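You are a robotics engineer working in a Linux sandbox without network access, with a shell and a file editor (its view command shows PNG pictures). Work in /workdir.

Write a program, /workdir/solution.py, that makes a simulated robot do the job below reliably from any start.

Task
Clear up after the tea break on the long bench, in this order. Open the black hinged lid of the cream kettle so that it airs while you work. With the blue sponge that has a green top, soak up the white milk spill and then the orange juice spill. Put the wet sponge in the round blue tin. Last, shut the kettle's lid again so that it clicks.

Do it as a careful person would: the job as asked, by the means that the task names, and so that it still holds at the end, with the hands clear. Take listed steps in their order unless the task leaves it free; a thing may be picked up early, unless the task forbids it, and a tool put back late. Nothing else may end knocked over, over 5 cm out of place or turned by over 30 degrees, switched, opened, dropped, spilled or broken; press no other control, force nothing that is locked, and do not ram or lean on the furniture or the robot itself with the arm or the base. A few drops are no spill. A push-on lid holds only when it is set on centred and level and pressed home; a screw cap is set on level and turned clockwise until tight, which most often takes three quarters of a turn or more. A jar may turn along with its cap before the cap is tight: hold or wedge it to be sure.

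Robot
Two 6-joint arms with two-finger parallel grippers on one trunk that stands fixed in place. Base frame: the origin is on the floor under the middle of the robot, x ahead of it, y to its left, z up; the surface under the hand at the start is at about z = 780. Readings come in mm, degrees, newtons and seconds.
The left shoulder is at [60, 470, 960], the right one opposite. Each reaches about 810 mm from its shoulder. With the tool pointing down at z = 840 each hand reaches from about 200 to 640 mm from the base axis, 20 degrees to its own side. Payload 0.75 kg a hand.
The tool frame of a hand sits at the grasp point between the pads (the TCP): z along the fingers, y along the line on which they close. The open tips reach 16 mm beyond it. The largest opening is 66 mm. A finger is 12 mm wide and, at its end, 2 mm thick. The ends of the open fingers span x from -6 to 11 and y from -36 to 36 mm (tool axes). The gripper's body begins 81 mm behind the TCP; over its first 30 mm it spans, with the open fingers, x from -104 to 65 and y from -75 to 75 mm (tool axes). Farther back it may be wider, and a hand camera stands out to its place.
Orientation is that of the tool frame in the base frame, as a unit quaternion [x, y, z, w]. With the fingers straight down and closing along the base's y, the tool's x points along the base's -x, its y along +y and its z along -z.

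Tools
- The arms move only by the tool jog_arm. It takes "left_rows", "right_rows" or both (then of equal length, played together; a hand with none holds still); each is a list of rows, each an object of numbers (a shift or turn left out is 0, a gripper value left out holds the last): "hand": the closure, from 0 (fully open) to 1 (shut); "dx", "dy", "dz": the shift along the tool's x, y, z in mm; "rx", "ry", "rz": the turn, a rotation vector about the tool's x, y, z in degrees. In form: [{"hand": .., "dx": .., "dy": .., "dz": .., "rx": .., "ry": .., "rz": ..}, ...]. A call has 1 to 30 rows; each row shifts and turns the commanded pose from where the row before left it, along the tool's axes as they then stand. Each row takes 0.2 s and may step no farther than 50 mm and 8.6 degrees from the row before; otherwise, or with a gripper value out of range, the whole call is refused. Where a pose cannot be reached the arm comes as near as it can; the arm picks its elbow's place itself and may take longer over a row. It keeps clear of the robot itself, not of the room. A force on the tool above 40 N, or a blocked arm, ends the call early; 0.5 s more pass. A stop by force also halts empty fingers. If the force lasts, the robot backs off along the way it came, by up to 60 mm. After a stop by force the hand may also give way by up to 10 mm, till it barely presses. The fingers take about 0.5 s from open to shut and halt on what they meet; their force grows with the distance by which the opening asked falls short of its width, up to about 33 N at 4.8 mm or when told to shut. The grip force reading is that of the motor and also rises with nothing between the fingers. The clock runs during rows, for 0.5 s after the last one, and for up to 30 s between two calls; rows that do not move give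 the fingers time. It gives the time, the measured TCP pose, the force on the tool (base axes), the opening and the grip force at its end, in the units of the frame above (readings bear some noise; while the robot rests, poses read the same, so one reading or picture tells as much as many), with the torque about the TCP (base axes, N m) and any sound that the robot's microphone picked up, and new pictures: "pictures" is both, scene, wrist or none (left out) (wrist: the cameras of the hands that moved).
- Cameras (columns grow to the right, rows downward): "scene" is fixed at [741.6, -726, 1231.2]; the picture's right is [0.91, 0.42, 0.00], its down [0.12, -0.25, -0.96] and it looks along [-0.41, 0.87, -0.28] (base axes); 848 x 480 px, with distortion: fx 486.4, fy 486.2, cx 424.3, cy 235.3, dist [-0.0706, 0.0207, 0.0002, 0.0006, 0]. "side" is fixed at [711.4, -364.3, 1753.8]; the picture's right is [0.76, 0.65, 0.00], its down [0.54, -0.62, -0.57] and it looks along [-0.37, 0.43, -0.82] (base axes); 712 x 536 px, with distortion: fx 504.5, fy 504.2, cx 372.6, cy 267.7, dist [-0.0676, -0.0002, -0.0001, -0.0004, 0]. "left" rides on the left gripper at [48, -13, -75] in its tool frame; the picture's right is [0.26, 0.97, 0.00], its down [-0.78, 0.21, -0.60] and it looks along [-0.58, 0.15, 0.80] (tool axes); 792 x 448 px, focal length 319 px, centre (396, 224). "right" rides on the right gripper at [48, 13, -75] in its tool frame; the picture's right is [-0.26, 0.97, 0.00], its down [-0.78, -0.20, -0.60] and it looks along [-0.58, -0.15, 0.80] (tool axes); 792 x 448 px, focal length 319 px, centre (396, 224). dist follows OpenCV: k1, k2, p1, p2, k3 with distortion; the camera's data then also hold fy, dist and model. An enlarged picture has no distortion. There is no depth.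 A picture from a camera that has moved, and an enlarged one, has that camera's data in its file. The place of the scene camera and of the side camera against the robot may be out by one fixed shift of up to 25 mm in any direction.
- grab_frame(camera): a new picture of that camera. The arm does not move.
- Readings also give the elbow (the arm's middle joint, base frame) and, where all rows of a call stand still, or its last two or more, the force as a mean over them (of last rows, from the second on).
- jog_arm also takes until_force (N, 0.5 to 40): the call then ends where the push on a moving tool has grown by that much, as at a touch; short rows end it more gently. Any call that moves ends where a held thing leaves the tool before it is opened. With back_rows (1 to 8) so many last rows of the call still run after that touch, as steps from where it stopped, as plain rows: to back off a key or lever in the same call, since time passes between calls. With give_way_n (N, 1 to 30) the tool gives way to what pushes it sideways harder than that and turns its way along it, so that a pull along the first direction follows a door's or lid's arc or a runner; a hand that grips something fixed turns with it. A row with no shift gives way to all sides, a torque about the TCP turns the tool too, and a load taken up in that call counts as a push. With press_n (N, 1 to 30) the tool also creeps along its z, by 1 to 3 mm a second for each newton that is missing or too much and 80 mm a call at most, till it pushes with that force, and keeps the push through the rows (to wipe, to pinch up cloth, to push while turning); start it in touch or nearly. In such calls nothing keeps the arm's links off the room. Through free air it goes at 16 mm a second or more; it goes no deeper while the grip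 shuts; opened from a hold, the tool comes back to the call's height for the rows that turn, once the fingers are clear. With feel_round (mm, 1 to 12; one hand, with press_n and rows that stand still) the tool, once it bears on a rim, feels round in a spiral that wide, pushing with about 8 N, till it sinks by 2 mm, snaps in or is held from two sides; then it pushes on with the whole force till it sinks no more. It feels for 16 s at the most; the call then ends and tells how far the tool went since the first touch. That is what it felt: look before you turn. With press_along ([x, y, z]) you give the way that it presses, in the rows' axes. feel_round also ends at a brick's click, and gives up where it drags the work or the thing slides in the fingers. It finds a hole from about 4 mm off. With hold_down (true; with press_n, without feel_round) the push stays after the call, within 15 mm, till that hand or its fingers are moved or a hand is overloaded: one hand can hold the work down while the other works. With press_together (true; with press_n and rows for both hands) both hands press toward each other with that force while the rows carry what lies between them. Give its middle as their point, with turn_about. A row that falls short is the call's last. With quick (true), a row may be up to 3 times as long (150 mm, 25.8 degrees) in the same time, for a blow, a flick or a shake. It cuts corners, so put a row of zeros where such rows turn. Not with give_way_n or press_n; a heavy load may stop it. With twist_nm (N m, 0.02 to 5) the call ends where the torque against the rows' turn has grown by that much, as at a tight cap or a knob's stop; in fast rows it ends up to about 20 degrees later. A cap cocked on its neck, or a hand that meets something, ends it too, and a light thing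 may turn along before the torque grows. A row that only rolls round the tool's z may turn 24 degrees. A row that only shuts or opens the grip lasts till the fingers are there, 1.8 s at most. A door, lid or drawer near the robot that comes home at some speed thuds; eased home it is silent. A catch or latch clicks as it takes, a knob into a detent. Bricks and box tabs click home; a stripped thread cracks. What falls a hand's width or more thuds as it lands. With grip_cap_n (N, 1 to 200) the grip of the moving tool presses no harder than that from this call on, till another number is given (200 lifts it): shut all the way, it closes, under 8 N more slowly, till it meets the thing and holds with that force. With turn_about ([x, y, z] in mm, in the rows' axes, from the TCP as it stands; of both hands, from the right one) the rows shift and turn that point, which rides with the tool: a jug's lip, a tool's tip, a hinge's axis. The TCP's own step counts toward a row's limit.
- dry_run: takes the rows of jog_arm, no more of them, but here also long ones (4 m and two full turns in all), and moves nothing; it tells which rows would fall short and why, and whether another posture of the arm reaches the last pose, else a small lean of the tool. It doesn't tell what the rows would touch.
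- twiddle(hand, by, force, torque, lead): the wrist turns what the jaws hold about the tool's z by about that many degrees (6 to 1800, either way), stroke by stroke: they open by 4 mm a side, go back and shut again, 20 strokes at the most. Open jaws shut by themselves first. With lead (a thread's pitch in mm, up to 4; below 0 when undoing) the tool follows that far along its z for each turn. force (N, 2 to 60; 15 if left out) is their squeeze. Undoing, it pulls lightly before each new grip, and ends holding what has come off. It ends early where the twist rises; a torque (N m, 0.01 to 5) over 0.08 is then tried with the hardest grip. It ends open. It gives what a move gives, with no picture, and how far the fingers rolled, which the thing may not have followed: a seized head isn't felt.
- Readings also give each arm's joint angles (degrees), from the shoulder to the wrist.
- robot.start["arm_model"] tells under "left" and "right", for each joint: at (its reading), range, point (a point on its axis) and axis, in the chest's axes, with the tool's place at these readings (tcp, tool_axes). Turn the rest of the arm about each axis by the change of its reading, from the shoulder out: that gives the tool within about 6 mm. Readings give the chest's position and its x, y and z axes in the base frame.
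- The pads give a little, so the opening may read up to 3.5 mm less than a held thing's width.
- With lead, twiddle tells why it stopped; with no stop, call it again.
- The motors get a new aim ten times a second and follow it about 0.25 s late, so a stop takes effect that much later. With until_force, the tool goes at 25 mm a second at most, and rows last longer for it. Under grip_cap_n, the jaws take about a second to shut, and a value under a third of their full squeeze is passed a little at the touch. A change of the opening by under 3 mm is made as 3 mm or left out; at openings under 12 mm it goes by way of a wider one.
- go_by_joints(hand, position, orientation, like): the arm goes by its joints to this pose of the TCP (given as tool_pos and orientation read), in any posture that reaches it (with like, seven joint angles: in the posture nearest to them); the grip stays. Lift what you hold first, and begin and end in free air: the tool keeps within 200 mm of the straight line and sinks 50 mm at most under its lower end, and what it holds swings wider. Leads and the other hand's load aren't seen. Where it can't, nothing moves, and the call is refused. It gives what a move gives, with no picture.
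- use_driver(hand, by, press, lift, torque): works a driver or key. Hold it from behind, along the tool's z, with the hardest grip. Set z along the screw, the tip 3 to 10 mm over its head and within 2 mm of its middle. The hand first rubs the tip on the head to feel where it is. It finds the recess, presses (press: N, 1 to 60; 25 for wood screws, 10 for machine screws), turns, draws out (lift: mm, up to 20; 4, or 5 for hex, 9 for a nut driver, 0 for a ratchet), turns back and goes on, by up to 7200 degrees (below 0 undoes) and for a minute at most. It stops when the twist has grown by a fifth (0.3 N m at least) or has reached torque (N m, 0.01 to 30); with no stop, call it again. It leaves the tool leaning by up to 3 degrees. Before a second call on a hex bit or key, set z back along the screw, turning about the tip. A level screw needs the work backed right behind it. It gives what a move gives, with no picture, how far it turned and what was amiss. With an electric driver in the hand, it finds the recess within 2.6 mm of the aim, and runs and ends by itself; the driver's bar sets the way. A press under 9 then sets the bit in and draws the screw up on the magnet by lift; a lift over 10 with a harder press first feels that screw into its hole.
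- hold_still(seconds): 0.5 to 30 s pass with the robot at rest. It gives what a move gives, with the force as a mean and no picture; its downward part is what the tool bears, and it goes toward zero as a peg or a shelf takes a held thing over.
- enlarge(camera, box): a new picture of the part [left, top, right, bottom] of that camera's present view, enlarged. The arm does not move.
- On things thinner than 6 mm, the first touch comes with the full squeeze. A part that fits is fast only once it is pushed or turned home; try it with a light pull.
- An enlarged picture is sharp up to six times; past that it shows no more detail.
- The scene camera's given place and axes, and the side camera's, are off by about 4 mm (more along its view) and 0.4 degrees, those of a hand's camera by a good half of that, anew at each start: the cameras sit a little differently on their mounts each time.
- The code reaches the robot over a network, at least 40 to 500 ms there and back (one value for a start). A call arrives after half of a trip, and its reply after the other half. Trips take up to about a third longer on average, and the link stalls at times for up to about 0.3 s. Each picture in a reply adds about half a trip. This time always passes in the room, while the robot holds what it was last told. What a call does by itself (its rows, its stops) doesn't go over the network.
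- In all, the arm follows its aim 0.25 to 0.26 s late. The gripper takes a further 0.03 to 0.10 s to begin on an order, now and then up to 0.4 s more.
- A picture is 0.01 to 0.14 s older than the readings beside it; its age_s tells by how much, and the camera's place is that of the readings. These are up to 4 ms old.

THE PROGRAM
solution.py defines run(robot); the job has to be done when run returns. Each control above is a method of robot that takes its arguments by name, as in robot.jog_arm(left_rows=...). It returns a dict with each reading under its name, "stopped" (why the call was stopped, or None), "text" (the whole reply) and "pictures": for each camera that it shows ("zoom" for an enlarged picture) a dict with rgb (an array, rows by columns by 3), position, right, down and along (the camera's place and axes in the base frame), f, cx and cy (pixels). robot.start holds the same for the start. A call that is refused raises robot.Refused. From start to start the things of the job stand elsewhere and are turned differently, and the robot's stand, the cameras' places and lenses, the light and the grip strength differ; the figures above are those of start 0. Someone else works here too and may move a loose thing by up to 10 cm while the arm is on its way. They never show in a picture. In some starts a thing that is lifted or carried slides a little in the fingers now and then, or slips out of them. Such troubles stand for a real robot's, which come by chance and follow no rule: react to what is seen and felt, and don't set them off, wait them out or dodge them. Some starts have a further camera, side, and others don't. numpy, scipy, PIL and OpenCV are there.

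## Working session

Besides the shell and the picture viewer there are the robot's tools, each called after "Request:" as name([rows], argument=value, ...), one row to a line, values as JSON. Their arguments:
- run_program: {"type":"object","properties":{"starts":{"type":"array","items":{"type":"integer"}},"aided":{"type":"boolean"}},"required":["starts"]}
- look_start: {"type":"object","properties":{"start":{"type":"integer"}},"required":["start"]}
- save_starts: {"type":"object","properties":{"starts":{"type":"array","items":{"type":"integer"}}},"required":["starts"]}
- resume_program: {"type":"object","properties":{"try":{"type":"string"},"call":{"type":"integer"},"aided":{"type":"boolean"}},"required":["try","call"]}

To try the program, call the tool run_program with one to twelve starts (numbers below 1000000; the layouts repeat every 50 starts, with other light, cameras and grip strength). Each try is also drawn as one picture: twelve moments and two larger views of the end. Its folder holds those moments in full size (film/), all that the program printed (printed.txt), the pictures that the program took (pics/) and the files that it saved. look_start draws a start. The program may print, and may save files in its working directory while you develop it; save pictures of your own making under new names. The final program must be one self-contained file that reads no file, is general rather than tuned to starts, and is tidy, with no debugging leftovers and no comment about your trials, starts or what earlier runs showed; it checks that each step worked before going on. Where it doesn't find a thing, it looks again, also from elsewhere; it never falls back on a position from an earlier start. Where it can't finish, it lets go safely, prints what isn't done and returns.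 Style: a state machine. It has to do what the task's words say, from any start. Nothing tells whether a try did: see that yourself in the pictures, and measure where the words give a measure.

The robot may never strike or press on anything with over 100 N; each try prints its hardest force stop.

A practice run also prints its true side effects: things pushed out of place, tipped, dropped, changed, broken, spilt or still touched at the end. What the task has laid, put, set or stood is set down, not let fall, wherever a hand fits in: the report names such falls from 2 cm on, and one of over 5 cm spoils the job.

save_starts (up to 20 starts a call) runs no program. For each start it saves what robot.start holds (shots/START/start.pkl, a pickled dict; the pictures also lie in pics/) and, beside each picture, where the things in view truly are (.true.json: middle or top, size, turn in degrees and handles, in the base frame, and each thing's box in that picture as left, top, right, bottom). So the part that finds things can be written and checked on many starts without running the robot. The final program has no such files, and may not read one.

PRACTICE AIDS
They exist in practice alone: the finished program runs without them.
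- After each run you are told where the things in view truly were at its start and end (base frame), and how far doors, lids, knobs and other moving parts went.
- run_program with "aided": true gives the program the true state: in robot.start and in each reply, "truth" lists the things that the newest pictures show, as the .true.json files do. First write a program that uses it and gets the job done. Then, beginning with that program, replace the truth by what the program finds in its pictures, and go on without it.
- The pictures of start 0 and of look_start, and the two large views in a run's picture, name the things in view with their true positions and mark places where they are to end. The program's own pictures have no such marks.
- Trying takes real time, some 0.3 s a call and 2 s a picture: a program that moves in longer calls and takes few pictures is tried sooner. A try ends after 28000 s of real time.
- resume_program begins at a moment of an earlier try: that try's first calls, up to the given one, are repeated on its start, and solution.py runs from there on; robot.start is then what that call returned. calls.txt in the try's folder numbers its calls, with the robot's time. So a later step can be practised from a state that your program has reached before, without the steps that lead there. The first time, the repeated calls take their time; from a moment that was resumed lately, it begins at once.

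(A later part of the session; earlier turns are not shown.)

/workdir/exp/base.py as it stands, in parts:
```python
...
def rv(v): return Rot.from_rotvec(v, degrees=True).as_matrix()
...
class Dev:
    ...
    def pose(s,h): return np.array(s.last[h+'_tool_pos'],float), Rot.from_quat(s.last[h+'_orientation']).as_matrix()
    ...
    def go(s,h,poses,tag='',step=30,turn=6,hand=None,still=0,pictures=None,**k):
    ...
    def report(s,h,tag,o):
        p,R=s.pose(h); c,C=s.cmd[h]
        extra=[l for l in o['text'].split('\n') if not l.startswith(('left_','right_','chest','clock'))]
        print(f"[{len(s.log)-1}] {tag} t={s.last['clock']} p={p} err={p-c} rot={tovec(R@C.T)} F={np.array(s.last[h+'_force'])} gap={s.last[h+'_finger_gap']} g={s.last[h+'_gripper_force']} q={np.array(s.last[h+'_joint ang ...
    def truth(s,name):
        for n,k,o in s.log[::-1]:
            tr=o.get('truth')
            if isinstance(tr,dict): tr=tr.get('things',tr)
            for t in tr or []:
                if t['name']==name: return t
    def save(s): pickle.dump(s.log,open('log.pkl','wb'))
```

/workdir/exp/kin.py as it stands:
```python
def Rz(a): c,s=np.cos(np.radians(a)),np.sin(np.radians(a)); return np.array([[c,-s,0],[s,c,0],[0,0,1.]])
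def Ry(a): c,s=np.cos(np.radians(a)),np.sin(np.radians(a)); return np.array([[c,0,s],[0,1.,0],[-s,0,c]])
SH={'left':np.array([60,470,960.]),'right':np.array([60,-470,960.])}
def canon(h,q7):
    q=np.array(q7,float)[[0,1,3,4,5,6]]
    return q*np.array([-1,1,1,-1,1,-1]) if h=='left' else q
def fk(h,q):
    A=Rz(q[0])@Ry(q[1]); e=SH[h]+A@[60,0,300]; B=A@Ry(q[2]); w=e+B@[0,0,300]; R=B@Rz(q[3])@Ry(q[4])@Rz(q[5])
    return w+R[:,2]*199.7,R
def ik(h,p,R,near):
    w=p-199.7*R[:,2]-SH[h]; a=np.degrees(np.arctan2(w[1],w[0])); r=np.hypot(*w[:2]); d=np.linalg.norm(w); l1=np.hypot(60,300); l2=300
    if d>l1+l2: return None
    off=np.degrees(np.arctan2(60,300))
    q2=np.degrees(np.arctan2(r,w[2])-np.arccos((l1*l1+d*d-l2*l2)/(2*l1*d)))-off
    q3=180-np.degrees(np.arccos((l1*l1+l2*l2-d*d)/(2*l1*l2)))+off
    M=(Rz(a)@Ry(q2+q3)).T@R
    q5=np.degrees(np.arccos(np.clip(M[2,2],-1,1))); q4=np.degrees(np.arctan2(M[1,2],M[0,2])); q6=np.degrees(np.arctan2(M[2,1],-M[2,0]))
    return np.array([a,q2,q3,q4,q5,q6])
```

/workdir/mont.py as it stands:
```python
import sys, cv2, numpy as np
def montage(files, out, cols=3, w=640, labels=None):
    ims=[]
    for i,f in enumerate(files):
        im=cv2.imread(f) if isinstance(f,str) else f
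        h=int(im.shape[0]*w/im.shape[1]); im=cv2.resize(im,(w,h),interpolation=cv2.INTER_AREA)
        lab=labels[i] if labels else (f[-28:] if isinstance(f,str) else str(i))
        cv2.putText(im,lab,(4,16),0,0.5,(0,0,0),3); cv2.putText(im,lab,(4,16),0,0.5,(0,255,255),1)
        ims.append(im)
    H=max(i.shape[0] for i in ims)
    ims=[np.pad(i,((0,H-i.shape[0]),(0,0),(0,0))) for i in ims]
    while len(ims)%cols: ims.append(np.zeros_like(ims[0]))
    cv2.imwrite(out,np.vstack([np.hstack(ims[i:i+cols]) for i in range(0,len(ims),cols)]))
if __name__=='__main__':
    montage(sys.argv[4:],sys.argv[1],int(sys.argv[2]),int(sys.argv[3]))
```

```bash
cd /workdir; sed -i 's/"chest",//; s/not l.startswith((/"joints allow" not in l and not l.startswith((/' exp/base.py; cat > pr.sh <<'E'
#!/bin/bash
sed -e 's/ \[".* joints allow.*//' -e 's/stop=None//' -e 's/q=\[[^]]*\]//' -e "s/'name': //; s/'corners'/c/; s/\.0,/,/g; s/\.0\]/]/g; s/  */ /g" $1/printed.txt | cut -c1-${2:-220}
E
chmod +x pr.sh; ./pr.sh runs/004_start0 | grep -v -e settle -e stage -e hover| head -75; ls runs/004_start0/pics/*.png | xargs -n1 basename | tr '\n' ' '
```

```text
[1] above t=4.0 p=[328.8 237.1 919.5] err=[1.8 0.1 3.5] rot=[ 0.1 -0.4 0.2] F=[ 0.3 -0.3 6.7] gap=66.0 g=0.1 
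 sponge [325.3 234.5 814.1] -80.6 tilt [0.4 0. ] dz -2.1 rms 0.13 TCP in sponge [ -2. 3.8 105.4] rot [-0.5 0.4 0.2]
 sponge [325.7 235.5 814. ] -80.6 tilt [ 0.6 -0.1] dz -2.0 rms 0.15 TCP in sponge [-0.3 3.6 53.7] rot [-0.6 0.4 -0.1]
 sponge [325.6 235.4 811.8] -80.5 tilt [ 0.2 -0. ] dz 0.2 rms 0.23 TCP in sponge [-2.4 -0.7 23.1] rot [0.4 0.2 0. ]
[12] down off=0 t=15.5 p=[327.6 234.2 835.8] err=[2. 1.5 1.3] rot=[ 0.4 -0.1 -0. ] F=[ 1.3 -0.6 4.5] gap=66.0 g=0.0 
 [ 1.5 1.8 24. ]
[13] down off=0 t=17.0 p=[329.2 232.7 828.8] err=[ 3.6 -0. 4.3] rot=[ 0.3 -0.5 -0. ] F=[ 1.7 -2.2 6. ] gap=66.0 g=0.0 
 [ 3.3 3.1 17. ]
[14] down off=0 t=18.4 p=[329.6 232.8 819.6] err=[4. 0.1 5.1] rot=[ 0.2 -0.5 -0. ] F=[ 0.8 -2.6 8.3] gap=66.0 g=0.0 
 [3.2 3.5 7.8]
{'sponge', 'centre': [327, 237, 797], c: [[304, 188, 809], [364, 197, 785], [350, 286, 785], [290, 276, 809]], 'top_z': 813.0}
[15] up t=20.2 p=[325.2 236.4 901.9] err=[ -0.4 3.7 -12.6] rot=[ 1.6 1.1 -0.1] F=[ 1.1 -1. -8.5] gap=66.0 g=0.2 
 sponge [323.1 238.9 812.1] -81.3 tilt [0.4 0.1] dz -0.1 rms 0.12 TCP in sponge [ 2.8 1.7 89.8] rot [ 0.9 0.8 -0.7]
 sponge [324.2 239. 813.9] -81.3 tilt [ 0.7 -0. ] dz -1.9 rms 0.15 TCP in sponge [ 0.9 3.7 53. ] rot [-0.7 0.1 -0.2]
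 sponge [323.7 239.8 812.4] -81.1 tilt [0.5 0. ] dz -0.4 rms 0.18 TCP in sponge [-0.8 1.3 24.1] rot [0.3 0.2 0.1]
[26] down off=2 t=31.2 p=[327.5 237.5 830.8] err=[2.1 2.1 2.1] rot=[ 0.3 -0.3 -0.1] F=[-1.3 2.8 5.6] gap=66.0 g=0.1 
 [ 2.8 3.4 18.4]
[27] down off=2 t=32.6 p=[328.5 236.1 823.5] err=[3.1 0.7 4.8] rot=[ 0.2 -0.7 -0.2] F=[1.5 0. 7.3] gap=66.0 g=0.0 
 [ 4.4 4.2 11.1]
[28] down off=2 t=34.1 p=[328.5 235.9 814.1] err=[3.1 0.5 5.4] rot=[ 0.1 -0.6 -0.2] F=[ 1. -1.9 9.1] gap=66.0 g=0.0 
 [4.6 4.1 1.7]
{'sponge', 'centre': [324, 241, 797], c: [[300, 193, 808], [362, 201, 788], [348, 291, 788], [286, 279, 808]], 'top_z': 816.0}
[29] up t=36.0 p=[324.5 239.4 895.2] err=[ -0.9 4. -13.5] rot=[ 1.6 1.1 -0.2] F=[ 0.6 -0.9 -8.5] gap=66.0 g=0.0 
 sponge [321.4 243.4 812.4] -80.9 tilt [0.4 0.1] dz -0.4 rms 0.14 TCP in sponge [ 4.4 2.4 82.8] rot [1.1 1. 0.5]
 sponge [321.9 242.8 813.7] -80.8 tilt [ 0.2 -0. ] dz -1.7 rms 0.24 TCP in sponge [-3. 4.3 51.7] rot [-0.7 -0.6 -0. ]
 sponge [321.9 244.1 812.4] -80.7 tilt [ 0.5 -0. ] dz -0.4 rms 0.18 TCP in sponge [ 1.2 3.7 24.2] rot [0.3 0.6 0. ]
[38] down off=4 t=44.8 p=[327.4 243.1 829.4] err=[1.2 1.4 2.5] rot=[ 0.3 -0.2 0.2] F=[-2.2 2.3 4.9] gap=66.0 g=0.1 
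 [ 1.9 5.3 17. ]
[39] down off=4 t=46.3 p=[328.9 241.9 821. ] err=[2.7 0.2 4.1] rot=[ 0.1 -0.4 0.2] F=[ 0.7 -0.8 8.3] gap=66.0 g=0.1 
 [3.3 6.6 8.6]
[40] down off=4 t=47.8 p=[328.5 241.7 813.2] err=[2.3 0. 6.3] rot=[-0.1 -0.5 0.2] F=[-0.2 -0.9 10.2] gap=66.0 g=0.0 
 [3.5 6.1 0.8]
{'sponge', 'centre': [323, 245, 797], c: [[300, 197, 798], [361, 206, 787], [346, 295, 788], [286, 284, 797]], 'top_z': 815.0}
[41] up t=49.6 p=[324.9 246.4 893.9] err=[ -1.3 4.7 -13. ] rot=[1.4 1.3 0.1] F=[ 0.5 -0.6 -8.8] gap=66.0 g=0.0 
 sponge [322.5 248. 812.4] -82.0 tilt [ 0.4 -0. ] dz -0.4 rms 0.12 TCP in sponge [ 1.9 2.2 81.5] rot [ 1.6 1.8 -1.2]
 sponge [323. 248.3 813.8] -82.0 tilt [ 0.5 -0.1] dz -1.8 rms 0.16 TCP in sponge [ 0.3 8.2 53.6] rot [-0.8 0. -0.2]
 sponge [323. 248.9 812.3] -81.9 tilt [ 0.5 -0.1] dz -0.3 rms 0.18 TCP in sponge [-0.4 5.9 23.9] rot [0.2 0.2 0.1]
[52] down off=6 t=60.7 p=[332.7 246.8 833.1] err=[2.3 1. 3.7] rot=[ 0.3 -0.7 -0.1] F=[-0.8 -0.2 5.7] gap=66.0 g=0.1 
 [ 3.4 9.3 20.8]
[53] down off=6 t=62.2 p=[334. 245.5 824.6] err=[ 3.6 -0.3 5.2] rot=[ 0.3 -0.9 0. ] F=[ 0.3 -0.8 8.9] gap=66.0 g=0.2 
 [ 4.9 10.4 12.3]
[54] down off=6 t=63.6 p=[333.1 246. 815.8] err=[2.7 0.2 6.4] rot=[ 0.1 -1. 0.1] F=[ 0.9 -1. 10.4] gap=66.0 g=0.1 
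 [4.2 9.6 3.5]
{'sponge', 'centre': [323, 250, 796], c: [[299, 202, 799], [360, 209, 786], [347, 299, 787], [287, 290, 797]], 'top_z': 815.0}
[55] up t=65.5 p=[327.3 250.3 895.8] err=[ -3.1 4.5 -13.6] rot=[1.5 0.9 0.1] F=[ 1. 0.2 -7.9] gap=66.0 g=0.0 
 sponge [321.1 252. 812. ] -83.5 tilt [ 0.5 -0. ] dz -0.0 rms 0.13 TCP in sponge [ 2.4 6. 83.8] rot [ 0.9 0.7 -1.7]
 sponge [321.3 251.9 813.2] -83.4 tilt [ 0.2 -0.1] dz -1.2 rms 0.2 TCP in sponge [-2.4 3.7 53.8] rot [-0.6 -0.2 -0.2]
 sponge [321.6 252.6 812.2] -83.3 tilt [ 0.5 -0. ] dz -0.2 rms 0.16 TCP in sponge [ 0.4 -0.4 24. ] rot [0.2 0.4 0. ]
[66] down off=0 t=76.4 p=[322.7 250.8 830. ] err=[2.5 0. 5.1] rot=[ 0.3 -0.5 -0.1] F=[ 1.6 -2. 6.4] gap=66.0 g=0.0 
 [ 1.9 0.9 17.8]
[67] down off=0 t=77.9 p=[322.8 251. 819.9] err=[2.6 0.2 5. ] rot=[ 0.1 -0.5 -0.1] F=[ 0.6 -2.3 6.1] gap=66.0 g=0.1 
 [1.8 1. 7.7]
[68] down off=0 t=79.4 p=[323. 250.9 809.7] err=[2.8 0.1 4.8] rot=[ 0.1 -0.5 -0.2] F=[ 0.5 -3. 6.8] gap=66.0 g=0.1 
 [ 1.9 1.2 -2.5]
{'sponge', 'centre': [324, 254, 796], c: [[298, 206, 783], [358, 212, 809], [349, 302, 809], [289, 295, 783]], 'top_z': 812.0}
[69] grip t=81.4 p=[323.1 251.6 808.3] err=[2.9 0.8 3.4] rot=[ 0. -0.7 0.1] F=[ 3.4 -3.6 1. ] gap=49.0 g=4.8 stop=stopped in row 1 (left hand): the held thing left the tool; the commanded pose is now the measured one
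[70] grip t=83.1 p=[323.3 251.5 808.3] err=[3.1 0.7 3.4] rot=[ 0.1 -0.8 0.2] F=[-1.4 2.1 1.7] gap=34.3 g=8.5 stop=stopped in row 4 (left hand): the held thing left the tool; the commanded pose is now the measured one
[71] grip t=85.6 p=[323.7 251.1 809.1] err=[3.5 0.3 4.2] rot=[ 0.1 -1.1 0.2] F=[ 5.1 -3.4 4.9] gap=16.8 g=29.1 
[72] lift t=87.1 p=[321.6 253.4 859.5] err=[ 1.4 2.6 -5.4] rot=[0.9 0.1 0.2] F=[-0.5 -0.9 -9.9] gap=16.3 g=27.5 
{'sponge', 'centre': [322, 257, 842], c: [[293, 216, 830], [358, 222, 830], [351, 297, 833], [285, 290, 833]], 'top_z': 862.0}
[73] over milk t=90.3 p=[383.4 -25.1 867.6] err=[3.4 4.9 2.7] rot=[ 0.4 -1. 0.1] F=[-14.8 24.8 -2.7] gap=16.2 g=26.9 
{'sponge', 'centre': [385, -23, 849], c: [[356, -63, 836], [422, -57, 837], [414, 18, 840], [349, 10, 839]], 'top_z': 870.0}
[74] down t=92.7 p=[385. -28.2 833.7] err=[5. 1.8 8.8] rot=[ 0.1 -1.2 0.2] F=[ 2.7 -3.5 4.9] gap=16.2 g=27.5 
{'sponge', 'centre': [387, -26, 815], c: [[358, -66, 802], [424, -60, 804], [416, 15, 806], [355, 13, 809]], 'top_z': 836.0}
[75] down t=94.6 p=[385. -27.9 819.7] err=[5. 2.1 6.8] rot=[ 0.2 -1.2 0.1] F=[ 3.5 -4.5 5.4] gap=16.2 g=27.2 
{'sponge', 'centre': [387, -25, 801], c: [[358, -66, 788], [424, -60, 790], [416, 15, 792], [355, 13, 795]], 'top_z': 822.0}
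[76] down t=96.2 p=[385.6 -28.8 815.8] err=[5.6 1.2 8.9] rot=[ 0.1 -1.4 0.1] F=[-7.4 11. 5.9] gap=16.3 g=27.3 
{'sponge', 'centre': [387, -26, 799], c: [[358, -67, 787], [424, -61, 788], [416, 15, 789], [355, 13, 793]], 'top_z': 818.0}
[77] down t=97.8 p=[386.8 -29.8 813.8] err=[ 6.8 0.2 12.9] rot=[-0.2 -1.6 0.1] F=[-1.1 1.8 8.9] gap=16.3 g=27.1 
{'sponge', 'centre': [388, -27, 798], c: [[359, -67, 788], [424, -62, 786], [416, 14, 788], [356, 12, 793]], 'top_z': 817.0}
[78] down t=99.5 p=[387. -30.5 810.4] err=[ 7. -0.5 15.5] rot=[-0.2 -1.7 0.2] F=[-9.3 17.3 9.3] gap=16.5 g=28.6 
{'sponge', 'centre': [388, -27, 797], c: [[359, -69, 787], [424, -63, 785], [416, 14, 786], [352, 7, 786]], 'top_z': 815.0}
[79] up t=101.8 p=[381.8 71.1 880.1] err=[ 1.8 1.1 -14.8] rot=[2. 0. 0.2] F=[ 14. -18.5 -2.3] gap=16.2 g=26.6 
000_left.png 000_right.png 000_scene.png 000_side.png 002_left.png 005_left.png 013_left.png 016_left.png 019_left.png 021_left.png 030_left.png 033_left.png 036_left.png 038_left.png 044_left.png 047_left.png 050_left.png 052_left.png 061_left.png 064_left.png 067_left.png 069_left.png 078_left.png 081_left.png 085_left.png 087_left.png 087_scene.png 088_left.png 088_scene.png 089_left.png 090_left.png 091_left.png 093_left.png 094_left.png 095_left.png 095_scene.png 096_side.png 
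```

```bash
cd /workdir; cat > gm.py <<'E'
import sys, cv2, numpy as np
from mont import montage
run=sys.argv[1]; cols=int(sys.argv[2]); w=int(sys.argv[3])
ims=[(255*(cv2.imread(f'{run}/pics/{n}.png')/255)**0.7).astype(np.uint8) for n in sys.argv[4:]]
montage(ims,'v/a.png',cols,w,sys.argv[4:])
E
python3 gm.py runs/004_start0 3 560 016_left 033_left 064_left 081_left 085_left 087_scene 088_left 089_left 094_left 095_left 095_scene 096_side
```

```text
(no output)
```

View /workdir/v/a.png

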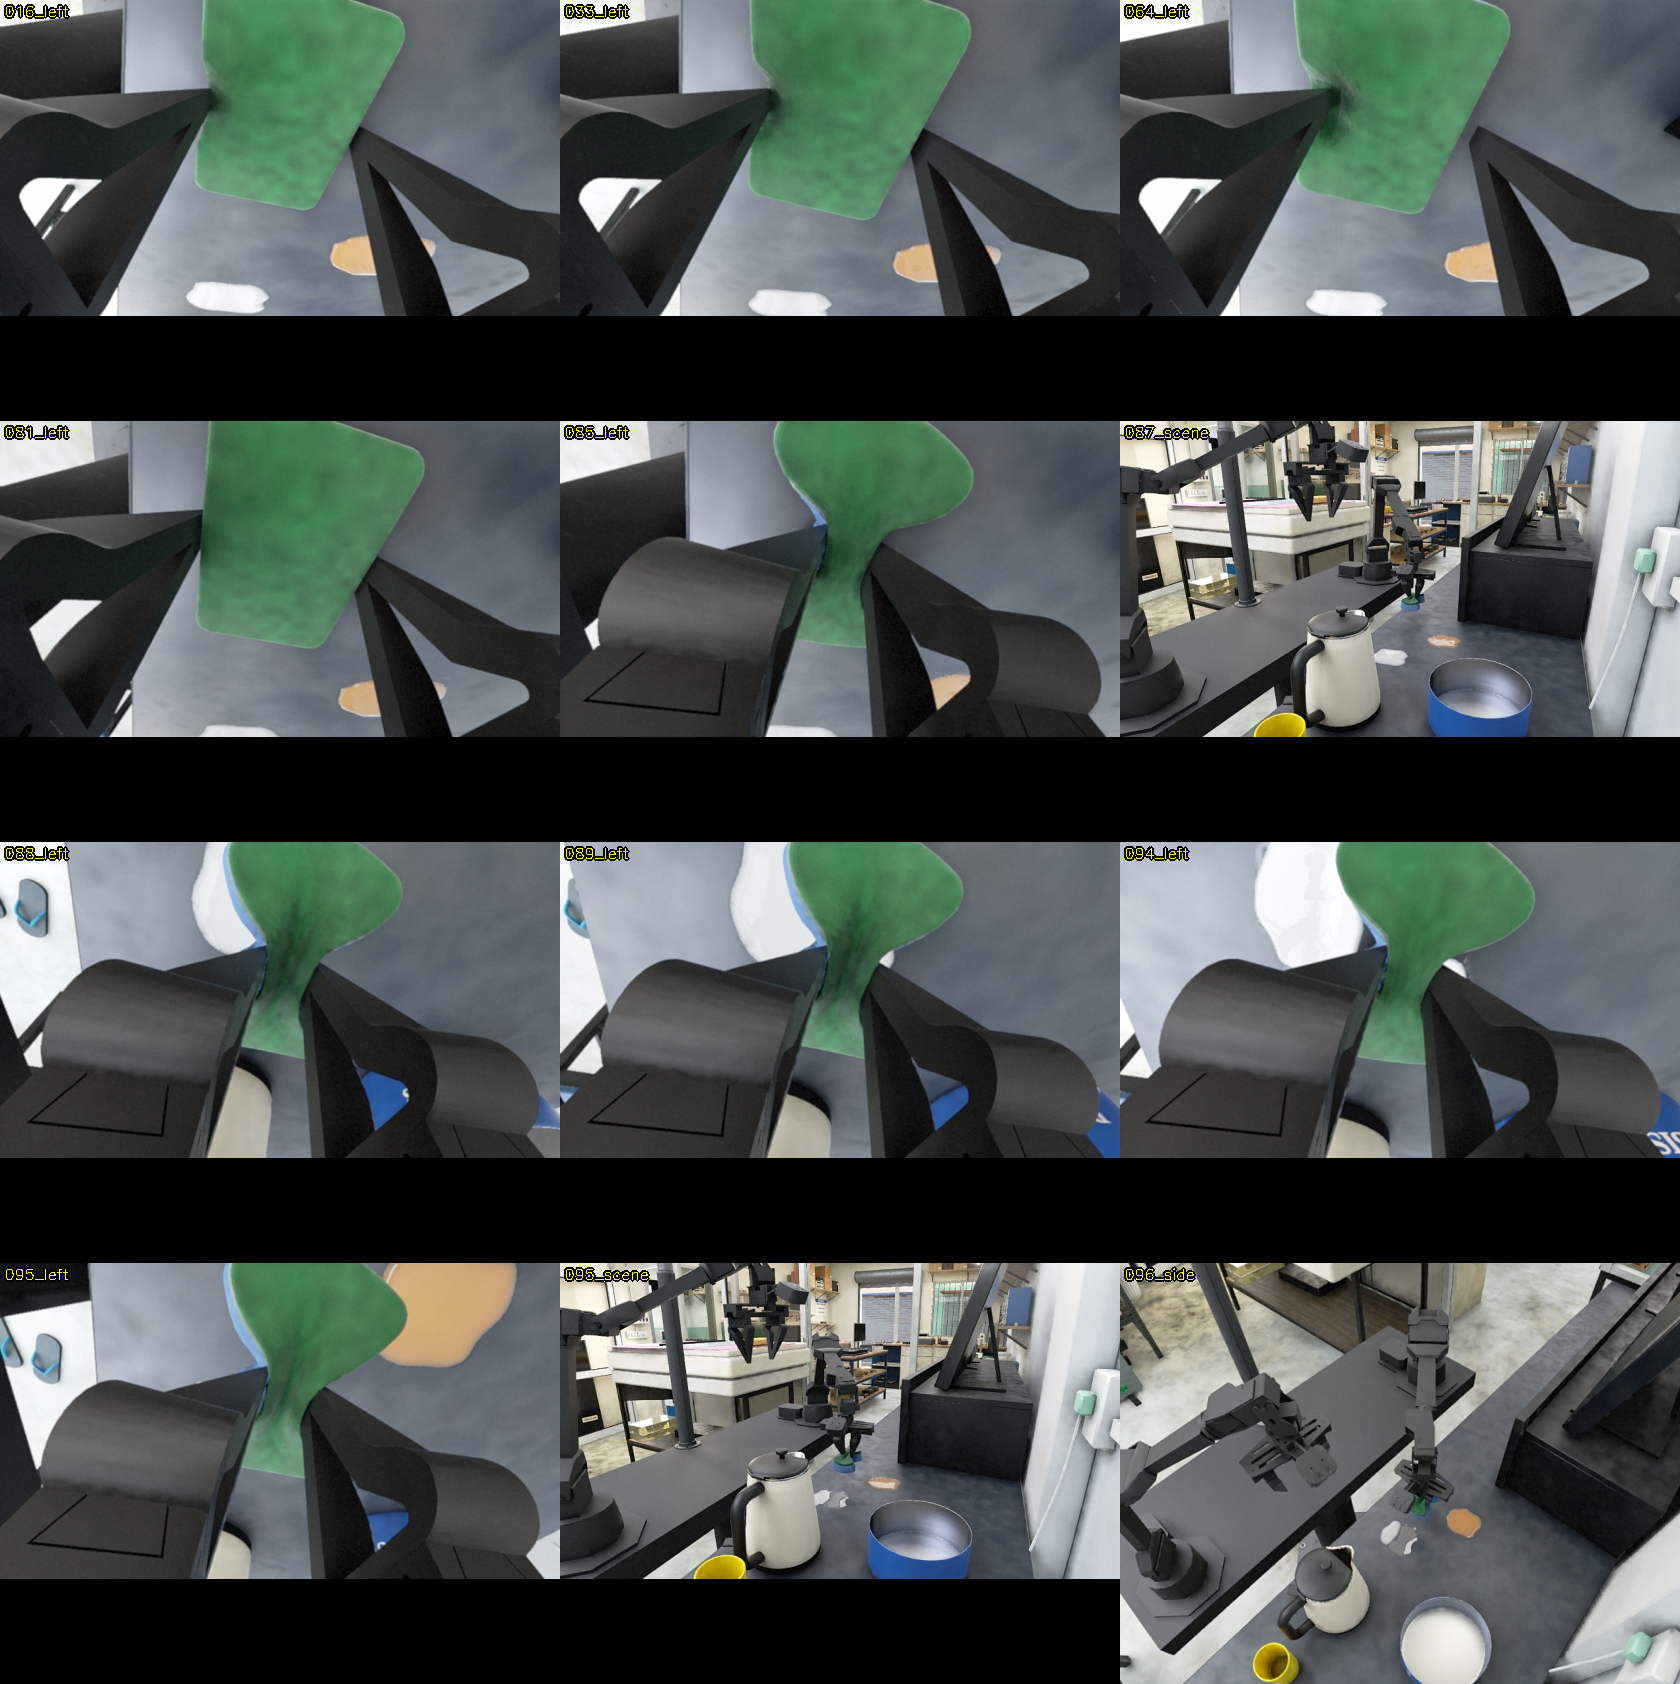

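```bash
cd /workdir; sed -n 66,72p runs/004_start0/calls.txt; cat >> exp/base.py <<'E'
def _patch():
    old=Dev.call
    def call(s,name,**k):
        o=old(s,name,**k)
        if 'commanded pose is now the measured' in o.get('text',''):
            for h in ('left','right'):
                if h+'_rows' in k: s.cmd[h]=s.pose(h)
        return o
    Dev.call=call
_patch()
E
cat > exp/e3.py <<'E'
def zoom(d,P,cam='side',half=45):
    c=CAMS[cam]; q=np.array(P)-c['position']; z=q@c['along']; u=c['f']*(q@c['right'])/z+c['cx']; v=c['f']*(q@c['down'])/z+c['cy']
    d.call('enlarge',camera=cam,box=[int(u-half*1.33),int(v-half),int(u+half*1.33),int(v+half)])
CAMS={}
def run(robot):
    d=Dev(robot); h='left'
    CAMS['side']=d.call('grab_frame',camera='side')['pictures']['side']
    try:
        p,R=d.cmd[h]; d.cmd[h]=(p-[2.8,.1,4.8],rv([-.1,.5,.2])@R)
        d.go(h,[(d.cmd[h][0]-[0,0,2],d.cmd[h][1])],'lower')
        d.go(h,[d.cmd[h]],'grip',hand=1,still=5,grip_cap_n=9,pictures='wrist')
        c,C=d.cmd[h]; z0=d.pose(h)[0][2]; print(z0)
        d.go(h,[(c+[0,0,80],C)],'lift'); print(d.truth('sponge'))
        m=np.array([375,-25,z0])
        d.go(h,[(m+[0,0,80],C)],'over milk'); 
        def away(P):
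            d.go(h,[(d.cmd[h][0]+[0,0,70],C),(np.array([330,230,900.]),C)],'away',step=45); zoom(d,P); print(d.truth('sponge'))
        d.go(h,[(m+[0,0,-10],C)],'down',step=20,still=5); print(d.truth('sponge'))
        away(m-[0,0,25])
        d.go(h,[(m+[-30,0,60],C),(m+[-30,0,-10],C)],'down',step=40)
        d.go(h,[(m+[30,0,-10],C)],'stroke',step=4,pictures='wrist'); print(d.truth('sponge'))
        away(m-[0,0,25])
        d.go(h,[(m+[0,0,60],C),(m+[0,0,-10],C)],'down',step=40)
        a=np.radians(np.arange(0,721,15))
        d.go(h,[(m+[30*np.cos(t),25*np.sin(t),-10],C) for t in a],'circle',step=8); print(d.truth('sponge'))
        away(m-[0,0,25])
        m=np.array([485,125,z0])
        d.go(h,[(m+[0,0,60],C),(m+[0,0,-15],C)],'down',step=40)
        d.go(h,[(m+[30*np.cos(t),25*np.sin(t),-15],C) for t in a[:25]],'circle',step=8); print(d.truth('sponge'))
        away(m-[0,0,25])
        d.go(h,[(m+[0,0,60],C),(m+[0,0,-15],C)],'down',step=40)
        d.go(h,[(m+[30*np.cos(t),25*np.sin(t),-15],C) for t in a[:25]],'circle',step=8); print(d.truth('sponge'))
        away(m-[0,0,25])
        d.go(h,[d.cmd[h]],'squeeze',hand=1,still=10,grip_cap_n=200,pictures='wrist')
        d.go(h,[(np.array([330,330,900.]),C)],'away'); d.call('grab_frame',camera='side')
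    finally: d.save()
E
cat exp/base.py exp/kin.py exp/vis.py exp/e3.py > solution.py
```

```text
66 76.4 s jog_arm
67 77.9 s jog_arm
68 79.4 s jog_arm
69 81.4 s jog_arm
70 83.1 s jog_arm
71 85.6 s jog_arm
72 87.1 s jog_arm
```

Request:
resume_program(try="runs/004_start0", call=68, aided=true)

```text
start 0: the program ran to its end; ended at 125 s after 28 calls; force stops 0; side effects: sink sponge is still touched; picture: runs/005_start0/film.png
truly, at the start (base frame, mm): kettle lid middle [380.0, -254.0, 979.0], turned to -0.0 degrees (shut 0.0, open 82.0); sponge middle [327.0, 237.0, 796.0]; biscuit tin middle [645.0, -167.0, 822.0], turned -141.0 degrees; kettle middle [380.0, -282.0, 878.0], turned -90.0 degrees; kettle switch middle [283.0, -306.0, 802.0], turned to -0.0 degrees (shut 0.0, open 14.0); old television middle [673.0, 640.0, 1272.0], turned -90.0 degrees
truly, at the end (base frame, mm): kettle lid middle [380.0, -254.0, 979.0], turned to -0.0 degrees (shut 0.0, open 82.0); sponge middle [374.0, 62.0, 834.0]; biscuit tin middle [645.0, -167.0, 822.0], turned -141.0 degrees; kettle middle [380.0, -282.0, 878.0], turned -90.0 degrees; kettle switch middle [283.0, -306.0, 802.0], turned to -0.0 degrees (shut 0.0, open 14.0)
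truly, parts that move: kettle lid turns from 0 (shut) to 82 (open) degrees: -0 at the start, -0 to -0 on the way, -0 at the end; kettle switch turns from 0 (shut) to 14 (open) degrees: -0 at the start, -0 to -0 on the way, -0 at the end
and out of reach, approached as far as the arm can: row 2 (row 2: joint 2 at its end (1 is at the shoulder); short by 9.0 mm and 0.0 degrees)']
{'name': 'sponge', 'centre': [369.0, -42.0, 817.0], 'corners': [[344.0, -89.0, 829.0], [404.0, -83.0, 829.0], [395.0, 5.0, 806.0], [333.0, -2.0, 806.0]], 'top_z': 835.0}
[20] away t=115.0 p=[367.9 -43.9 831.8] err=[  37.9 -273.9  -68.2] rot=[ 1.2 -0.1 -0. ] F=[ 1.7 -1.8 -6.6] gap=43.4 g=5.5 q=[ 59.1  71.8   0.   11.6  -0.1  97.4 -24.3] stop=None ['left hand out of reach, approached as far as the arm can: row 1 (row 1: joint 2 at its end (1 is at the shoulder); short by 22.0 mm and 0.0 degrees)']
{'name': 'sponge', 'centre': [368.0, -40.0, 817.0], 'corners': [[344.0, -88.0, 829.0], [403.0, -81.0, 829.0], [394.0, 7.0, 807.0], [333.0, -1.0, 806.0]], 'top_z': 835.0}
[22] down t=116.6 p=[367.6 -43.5 832.3] err=[-117.4 -168.5   40.1] rot=[ 1.4 -0.1 -0. ] F=[-0.3 -1.9 -7.9] gap=43.4 g=5.2 q=[ 59.1  71.7   0.   11.8  -0.1  97.5 -24.3] stop=None ['left hand out of reach, approached as far as the arm can: row 1 (row 1: joint 2 at its end (1 is at the shoulder); short by 38.0 mm and 0.0 degrees)']
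[23] circle t=117.8 p=[370.5 -41.6 832.5] err=[-144.5 -166.6   40.3] rot=[ 1.4 -0.1 -0. ] F=[-0.1 -2.1 -6.1] gap=43.4 g=6.0 q=[ 58.8  71.7   0.   11.6  -0.1  97.6 -24.6] stop=None ['left hand out of reach, approached as far as the arm can: row 2 (row 2: joint 2 at its end (1 is at the shoulder); short by 8.0 mm and 0.0 degrees)']
{'name': 'sponge', 'centre': [371.0, -38.0, 818.0], 'corners': [[347.0, -86.0, 829.0], [406.0, -79.0, 829.0], [397.0, 9.0, 807.0], [335.0, 1.0, 807.0]], 'top_z': 836.0}
[24] away t=118.9 p=[369.9 -40.3 841.9] err=[  39.9 -270.3  -58.1] rot=[ 1.4 -0.1 -0. ] F=[ 2.6 -5.8 -6.7] gap=43.4 g=5.9 q=[ 58.8  69.5   0.   14.3  -0.1  97.1 -24.6] stop=None ['left hand out of reach, approached as far as the arm can: row 1 (row 1: the arm is stretched; short by 24.0 mm and 0.0 degrees)']
{'name': 'sponge', 'centre': [370.0, -36.0, 826.0], 'corners': [[346.0, -84.0, 837.0], [405.0, -77.0, 837.0], [396.0, 11.0, 815.0], [334.0, 3.0, 815.0]], 'top_z': 844.0}
[26] squeeze t=122.4 p=[369.9 -40.  843.2] err=[  39.9 -270.   -56.8] rot=[ 1.1 -0.2 -0. ] F=[ 12.2 -19.8  -4. ] gap=15.8 g=30.1 q=[ 58.7  67.3   0.   18.5  -0.1  94.9 -24.6] stop=None []
[27] away t=124.3 p=[373.7  58.6 851.3] err=[  43.7 -271.4  -48.7] rot=[ 0.8 -0.4 -0. ] F=[ 14.  -19.1  -3.8] gap=15.8 g=29.7 q=[ 52.7  39.4   0.   70.7   0.   70.2 -30.6] stop=None []
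```

```bash
cd /workdir; ./pr.sh runs/005_start0 330| head -32; ls runs/005_start0/pics/*.png | xargs -n1 basename | tr '\n' ' '
```

```text
[2] lower t=81.2 p=[322.9 251.3 808.1] err=[2.8 0.6 5.2] rot=[ 0.1 -0.5 -0. ] F=[ 1.5 -1.8 6.2] gap=66.0 g=0.0 []
[3] grip t=84.8 p=[323. 251.5 807.2] err=[2.9 0.8 4.3] rot=[-0.1 -0.7 -0. ] F=[-3.3 3.5 4.1] gap=46.1 g=6.1 []
807.2
[4] lift t=87.0 p=[317.8 253.5 873.5] err=[-2.3 2.8 -9.4] rot=[1.2 0.9 0. ] F=[ 1.4 0.6 -10.1] gap=44.5 g=5.1 []
{'sponge', 'centre': [318, 256, 860], c: [[292, 210, 846], [353, 215, 871], [344, 303, 848], [282, 296, 849]], 'top_z': 878.0}
[5] over milk t=90.0 p=[376.4 -21.9 884.5] err=[ 1.4 3.1 -2.7] rot=[ 0.5 -0.4 -0. ] F=[-16.2 25.8 -2.9] gap=44.5 g=5.3 []
[6] down t=92.8 p=[377.3 -24.6 804.3] err=[2.3 0.4 7.1] rot=[-0.2 -0.8 -0. ] F=[ 3.8 -5.9 10. ] gap=44.9 g=6.4 []
{'sponge', 'centre': [379, -22, 796], c: [[353, -69, 783], [414, -62, 783], [404, 26, 783], [344, 19, 783]], 'top_z': 812.0}
[7] away t=95.3 p=[326.9 229.1 891.6] err=[-3.1 -0.9 -8.4] rot=[1.2 0.7 0.1] F=[ 10.9 -10.3 -1.7] gap=43.4 g=5.6 []
{'sponge', 'centre': [326, 233, 878], c: [[302, 186, 889], [361, 192, 888], [353, 280, 866], [291, 273, 867]], 'top_z': 896.0}
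[9] down t=98.6 p=[347.7 -24.6 806.1] err=[2.7 0.4 8.9] rot=[ 0.1 -0.8 -0.2] F=[ 2.8 -3.9 10.4] gap=43.5 g=6.9 []
[10] stroke t=102.4 p=[399.6 -30.1 803.7] err=[-5.4 -5.1 6.5] rot=[-0.1 -0.7 -0.6] F=[-15.4 16.6 8.2] gap=43.5 g=6.1 []
{'sponge', 'centre': [399, -28, 796], c: [[373, -75, 784], [435, -68, 809], [426, 19, 808], [364, 13, 783]], 'top_z': 812.0}
[11] away t=103.7 p=[404.4 -25.7 831.1] err=[ 74.4 -255.7 -68.9] rot=[-0. -0.8 -0. ] F=[-7.3 9.4 5.5] gap=43.4 g=5.4 ['left hand out of reach, approached as far as the arm can: row 1 (row 1: joint 2 at its end (1 is at the shoulder); short by 5.0 mm and 0.0 degrees)']
{'sponge', 'centre': [405, -22, 817], c: [[380, -69, 829], [441, -61, 804], [431, 25, 806], [369, 17, 805]], 'top_z': 835.0}
[13] down t=105.3 p=[404.6 -24.8 831.7] err=[29.6 0.2 34.5] rot=[ 0. -0.7 -0. ] F=[-6.9 7.9 5.8] gap=43.4 g=6.1 ['left hand out of reach, approached as far as the arm can: row 1 (row 1: joint 2 at its end (1 is at the shoulder); short by 38.0 mm and 0.0 degrees)']
[15] circle t=110.0 p=[364.2 -52.5 829.6] err=[-40.8 -27.5 32.4] rot=[-0.1 -0.9 -0. ] F=[-7.1 9.5 4.4] gap=43.4 g=5.0 ['left hand out of reach, approached as far as the arm can: row 14 (row 14: joint 2 at its end (1 is at the shoulder); short by 5.0 mm and 0.0 degrees)']
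{'sponge', 'centre': [365, -49, 815], c: [[341, -97, 827], [402, -89, 802], [392, -3, 804], [330, -10, 802]], 'top_z': 833.0}
[16] away t=111.0 p=[362. -48.3 831.4] err=[ 32. -278.3 -68.6] rot=[ 1.1 -0.3 -0. ] F=[-0.1 -0.6 -3.1] gap=43.4 g=5.5 ['left hand out of reach, approached as far as the arm can: row 1 (row 1: joint 2 at its end (1 is at the shoulder); short by 12.0 mm and 0.0 degrees)']
{'sponge', 'centre': [363, -45, 817], c: [[338, -92, 828], [398, -86, 829], [389, 2, 806], [327, -5, 806]], 'top_z': 835.0}
[18] down t=112.6 p=[362. -48.1 831.5] err=[-123. -173.1 39.3] rot=[ 1.1 -0.3 -0. ] F=[-0.1 -0.6 -4.5] gap=43.4 g=5.5 ['left hand out of reach, approached as far as the arm can: row 1 (row 1: joint 2 at its end (1 is at the shoulder); short by 38.0 mm and 0.0 degrees)']
[19] circle t=113.9 p=[368. -45.2 831.7] err=[-147. -170.2 39.5] rot=[ 0.8 -0.2 -0. ] F=[-0.9 -0.5 -2.7] gap=43.4 g=5.4 ['left hand out of reach, approached as far as the arm can: row 2 (row 2: joint 2 at its end (1 is at the shoulder); short by 9.0 mm and 0.0 degrees)']
{'sponge', 'centre': [369, -42, 817], c: [[344, -89, 829], [404, -83, 829], [395, 5, 806], [333, -2, 806]], 'top_z': 835.0}
[20] away t=115.0 p=[367.9 -43.9 831.8] err=[ 37.9 -273.9 -68.2] rot=[ 1.2 -0.1 -0. ] F=[ 1.7 -1.8 -6.6] gap=43.4 g=5.5 ['left hand out of reach, approached as far as the arm can: row 1 (row 1: joint 2 at its end (1 is at the shoulder); short by 22.0 mm and 0.0 degrees)']
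{'sponge', 'centre': [368, -40, 817], c: [[344, -88, 829], [403, -81, 829], [394, 7, 807], [333, -1, 806]], 'top_z': 835.0}
[22] down t=116.6 p=[367.6 -43.5 832.3] err=[-117.4 -168.5 40.1] rot=[ 1.4 -0.1 -0. ] F=[-0.3 -1.9 -7.9] gap=43.4 g=5.2 ['left hand out of reach, approached as far as the arm can: row 1 (row 1: joint 2 at its end (1 is at the shoulder); short by 38.0 mm and 0.0 degrees)']
[23] circle t=117.8 p=[370.5 -41.6 832.5] err=[-144.5 -166.6 40.3] rot=[ 1.4 -0.1 -0. ] F=[-0.1 -2.1 -6.1] gap=43.4 g=6.0 ['left hand out of reach, approached as far as the arm can: row 2 (row 2: joint 2 at its end (1 is at the shoulder); short by 8.0 mm and 0.0 degrees)']
{'sponge', 'centre': [371, -38, 818], c: [[347, -86, 829], [406, -79, 829], [397, 9, 807], [335, 1, 807]], 'top_z': 836.0}
[24] away t=118.9 p=[369.9 -40.3 841.9] err=[ 39.9 -270.3 -58.1] rot=[ 1.4 -0.1 -0. ] F=[ 2.6 -5.8 -6.7] gap=43.4 g=5.9 ['left hand out of reach, approached as far as the arm can: row 1 (row 1: the arm is stretched; short by 24.0 mm and 0.0 degrees)']
{'sponge', 'centre': [370, -36, 826], c: [[346, -84, 837], [405, -77, 837], [396, 11, 815], [334, 3, 815]], 'top_z': 844.0}
[26] squeeze t=122.4 p=[369.9 -40. 843.2] err=[ 39.9 -270. -56.8] rot=[ 1.1 -0.2 -0. ] F=[ 12.2 -19.8 -4. ] gap=15.8 g=30.1 []
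[27] away t=124.3 p=[373.7 58.6 851.3] err=[ 43.7 -271.4 -48.7] rot=[ 0.8 -0.4 -0. ] F=[ 14. -19.1 -3.8] gap=15.8 g=29.7 []
082_left.png 084_side.png 086_left.png 094_zoom.png 096_left.png 099_zoom.png 105_zoom.png 109_zoom.png 114_zoom.png 115_left.png 118_side.png 
```

```bash
cd /workdir; python3 gm.py runs/005_start0 3 560 086_left 094_zoom 096_left 099_zoom 115_left 118_side; cat runs/005_start0/pics/094_zoom.json; python3 -c "
import cv2; print(cv2.imread('runs/005_start0/pics/094_zoom.png').shape)"
```

```text
{"position": [711.4, -364.3, 1753.8], "right": [0.7571, 0.6533, 0.0], "down": [0.5384, -0.624, -0.5663], "along": [-0.37, 0.4288, -0.8242], "f": 2998.3, "cx": 452.0, "cy": -168.3, "age_s": 0.031}(539, 712, 3)
```

View /workdir/v/a.png

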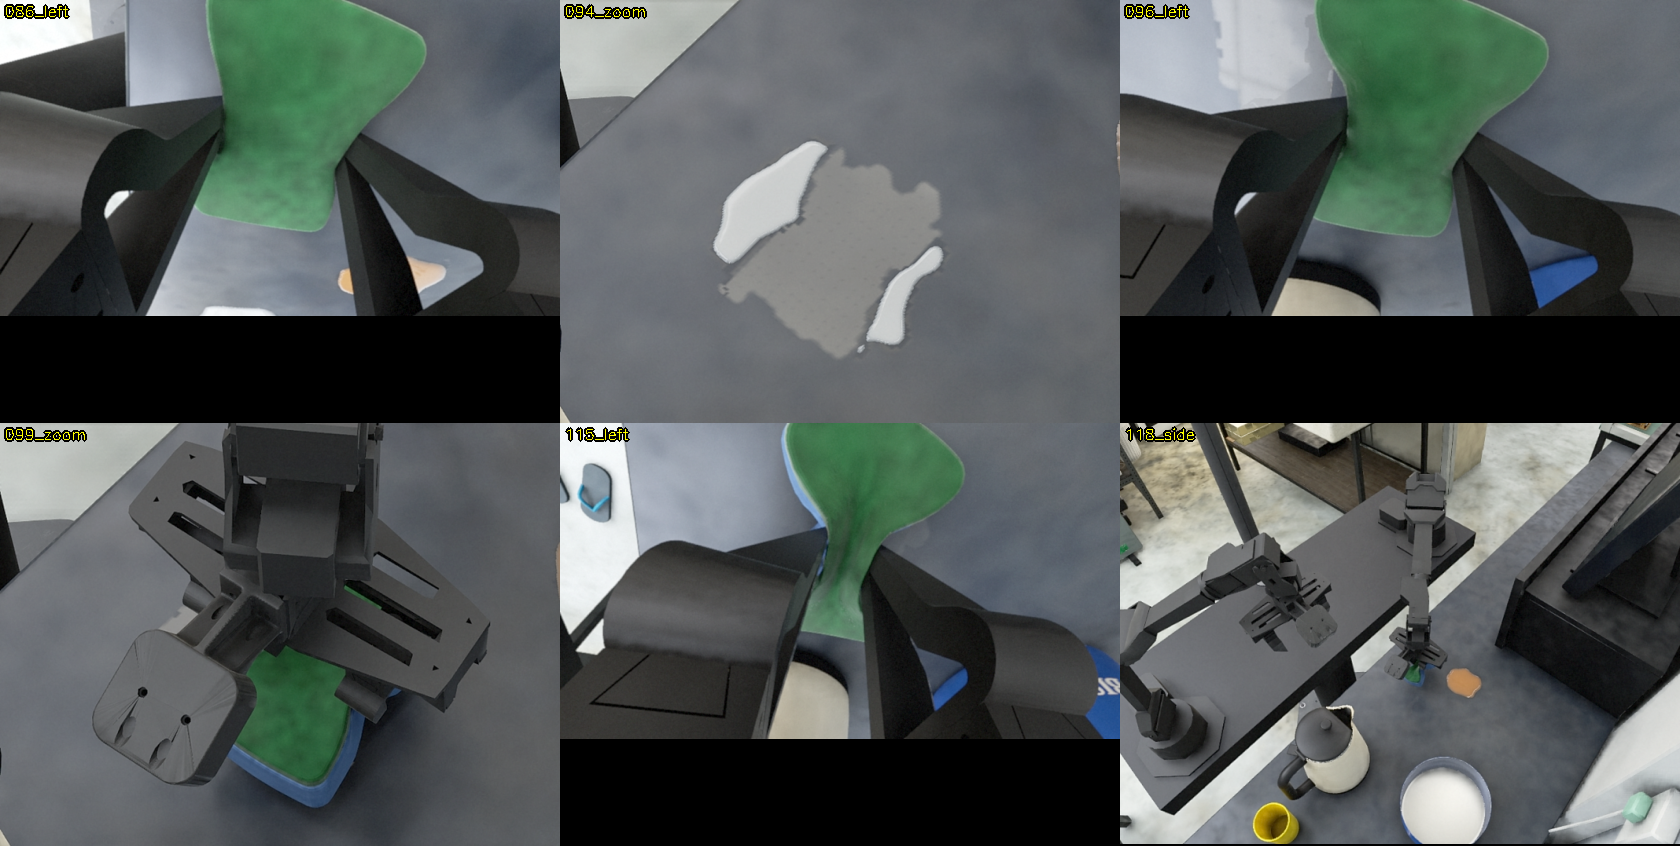

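```bash
cd /workdir; python3 - <<'E'
import cv2, numpy as np
from mont import montage
P='runs/005_start0/'
ims=[cv2.imread(P+'pics/105_zoom.png'),cv2.resize(cv2.imread(P+'pics/118_side.png')[290:410,274:434],(712,534),interpolation=cv2.INTER_CUBIC),cv2.resize(cv2.imread('runs/004_start0/pics/096_side.png')[290:410,274:434],(712,534),interpolation=cv2.INTER_CUBIC)]
montage([(255*(i/255)**0.7).astype(np.uint8) for i in ims],'v/a.png',3,560,['105','118','004:096'])
E
ls runs/005_start0/film
```

```text
00_0s.png
01_12s.png
02_24s.png
03_36s.png
04_48s.png
05_59s.png
06_69s.png
07_79s.png
08_90s.png
09_102s.png
10_117s.png
11_125s.png
```

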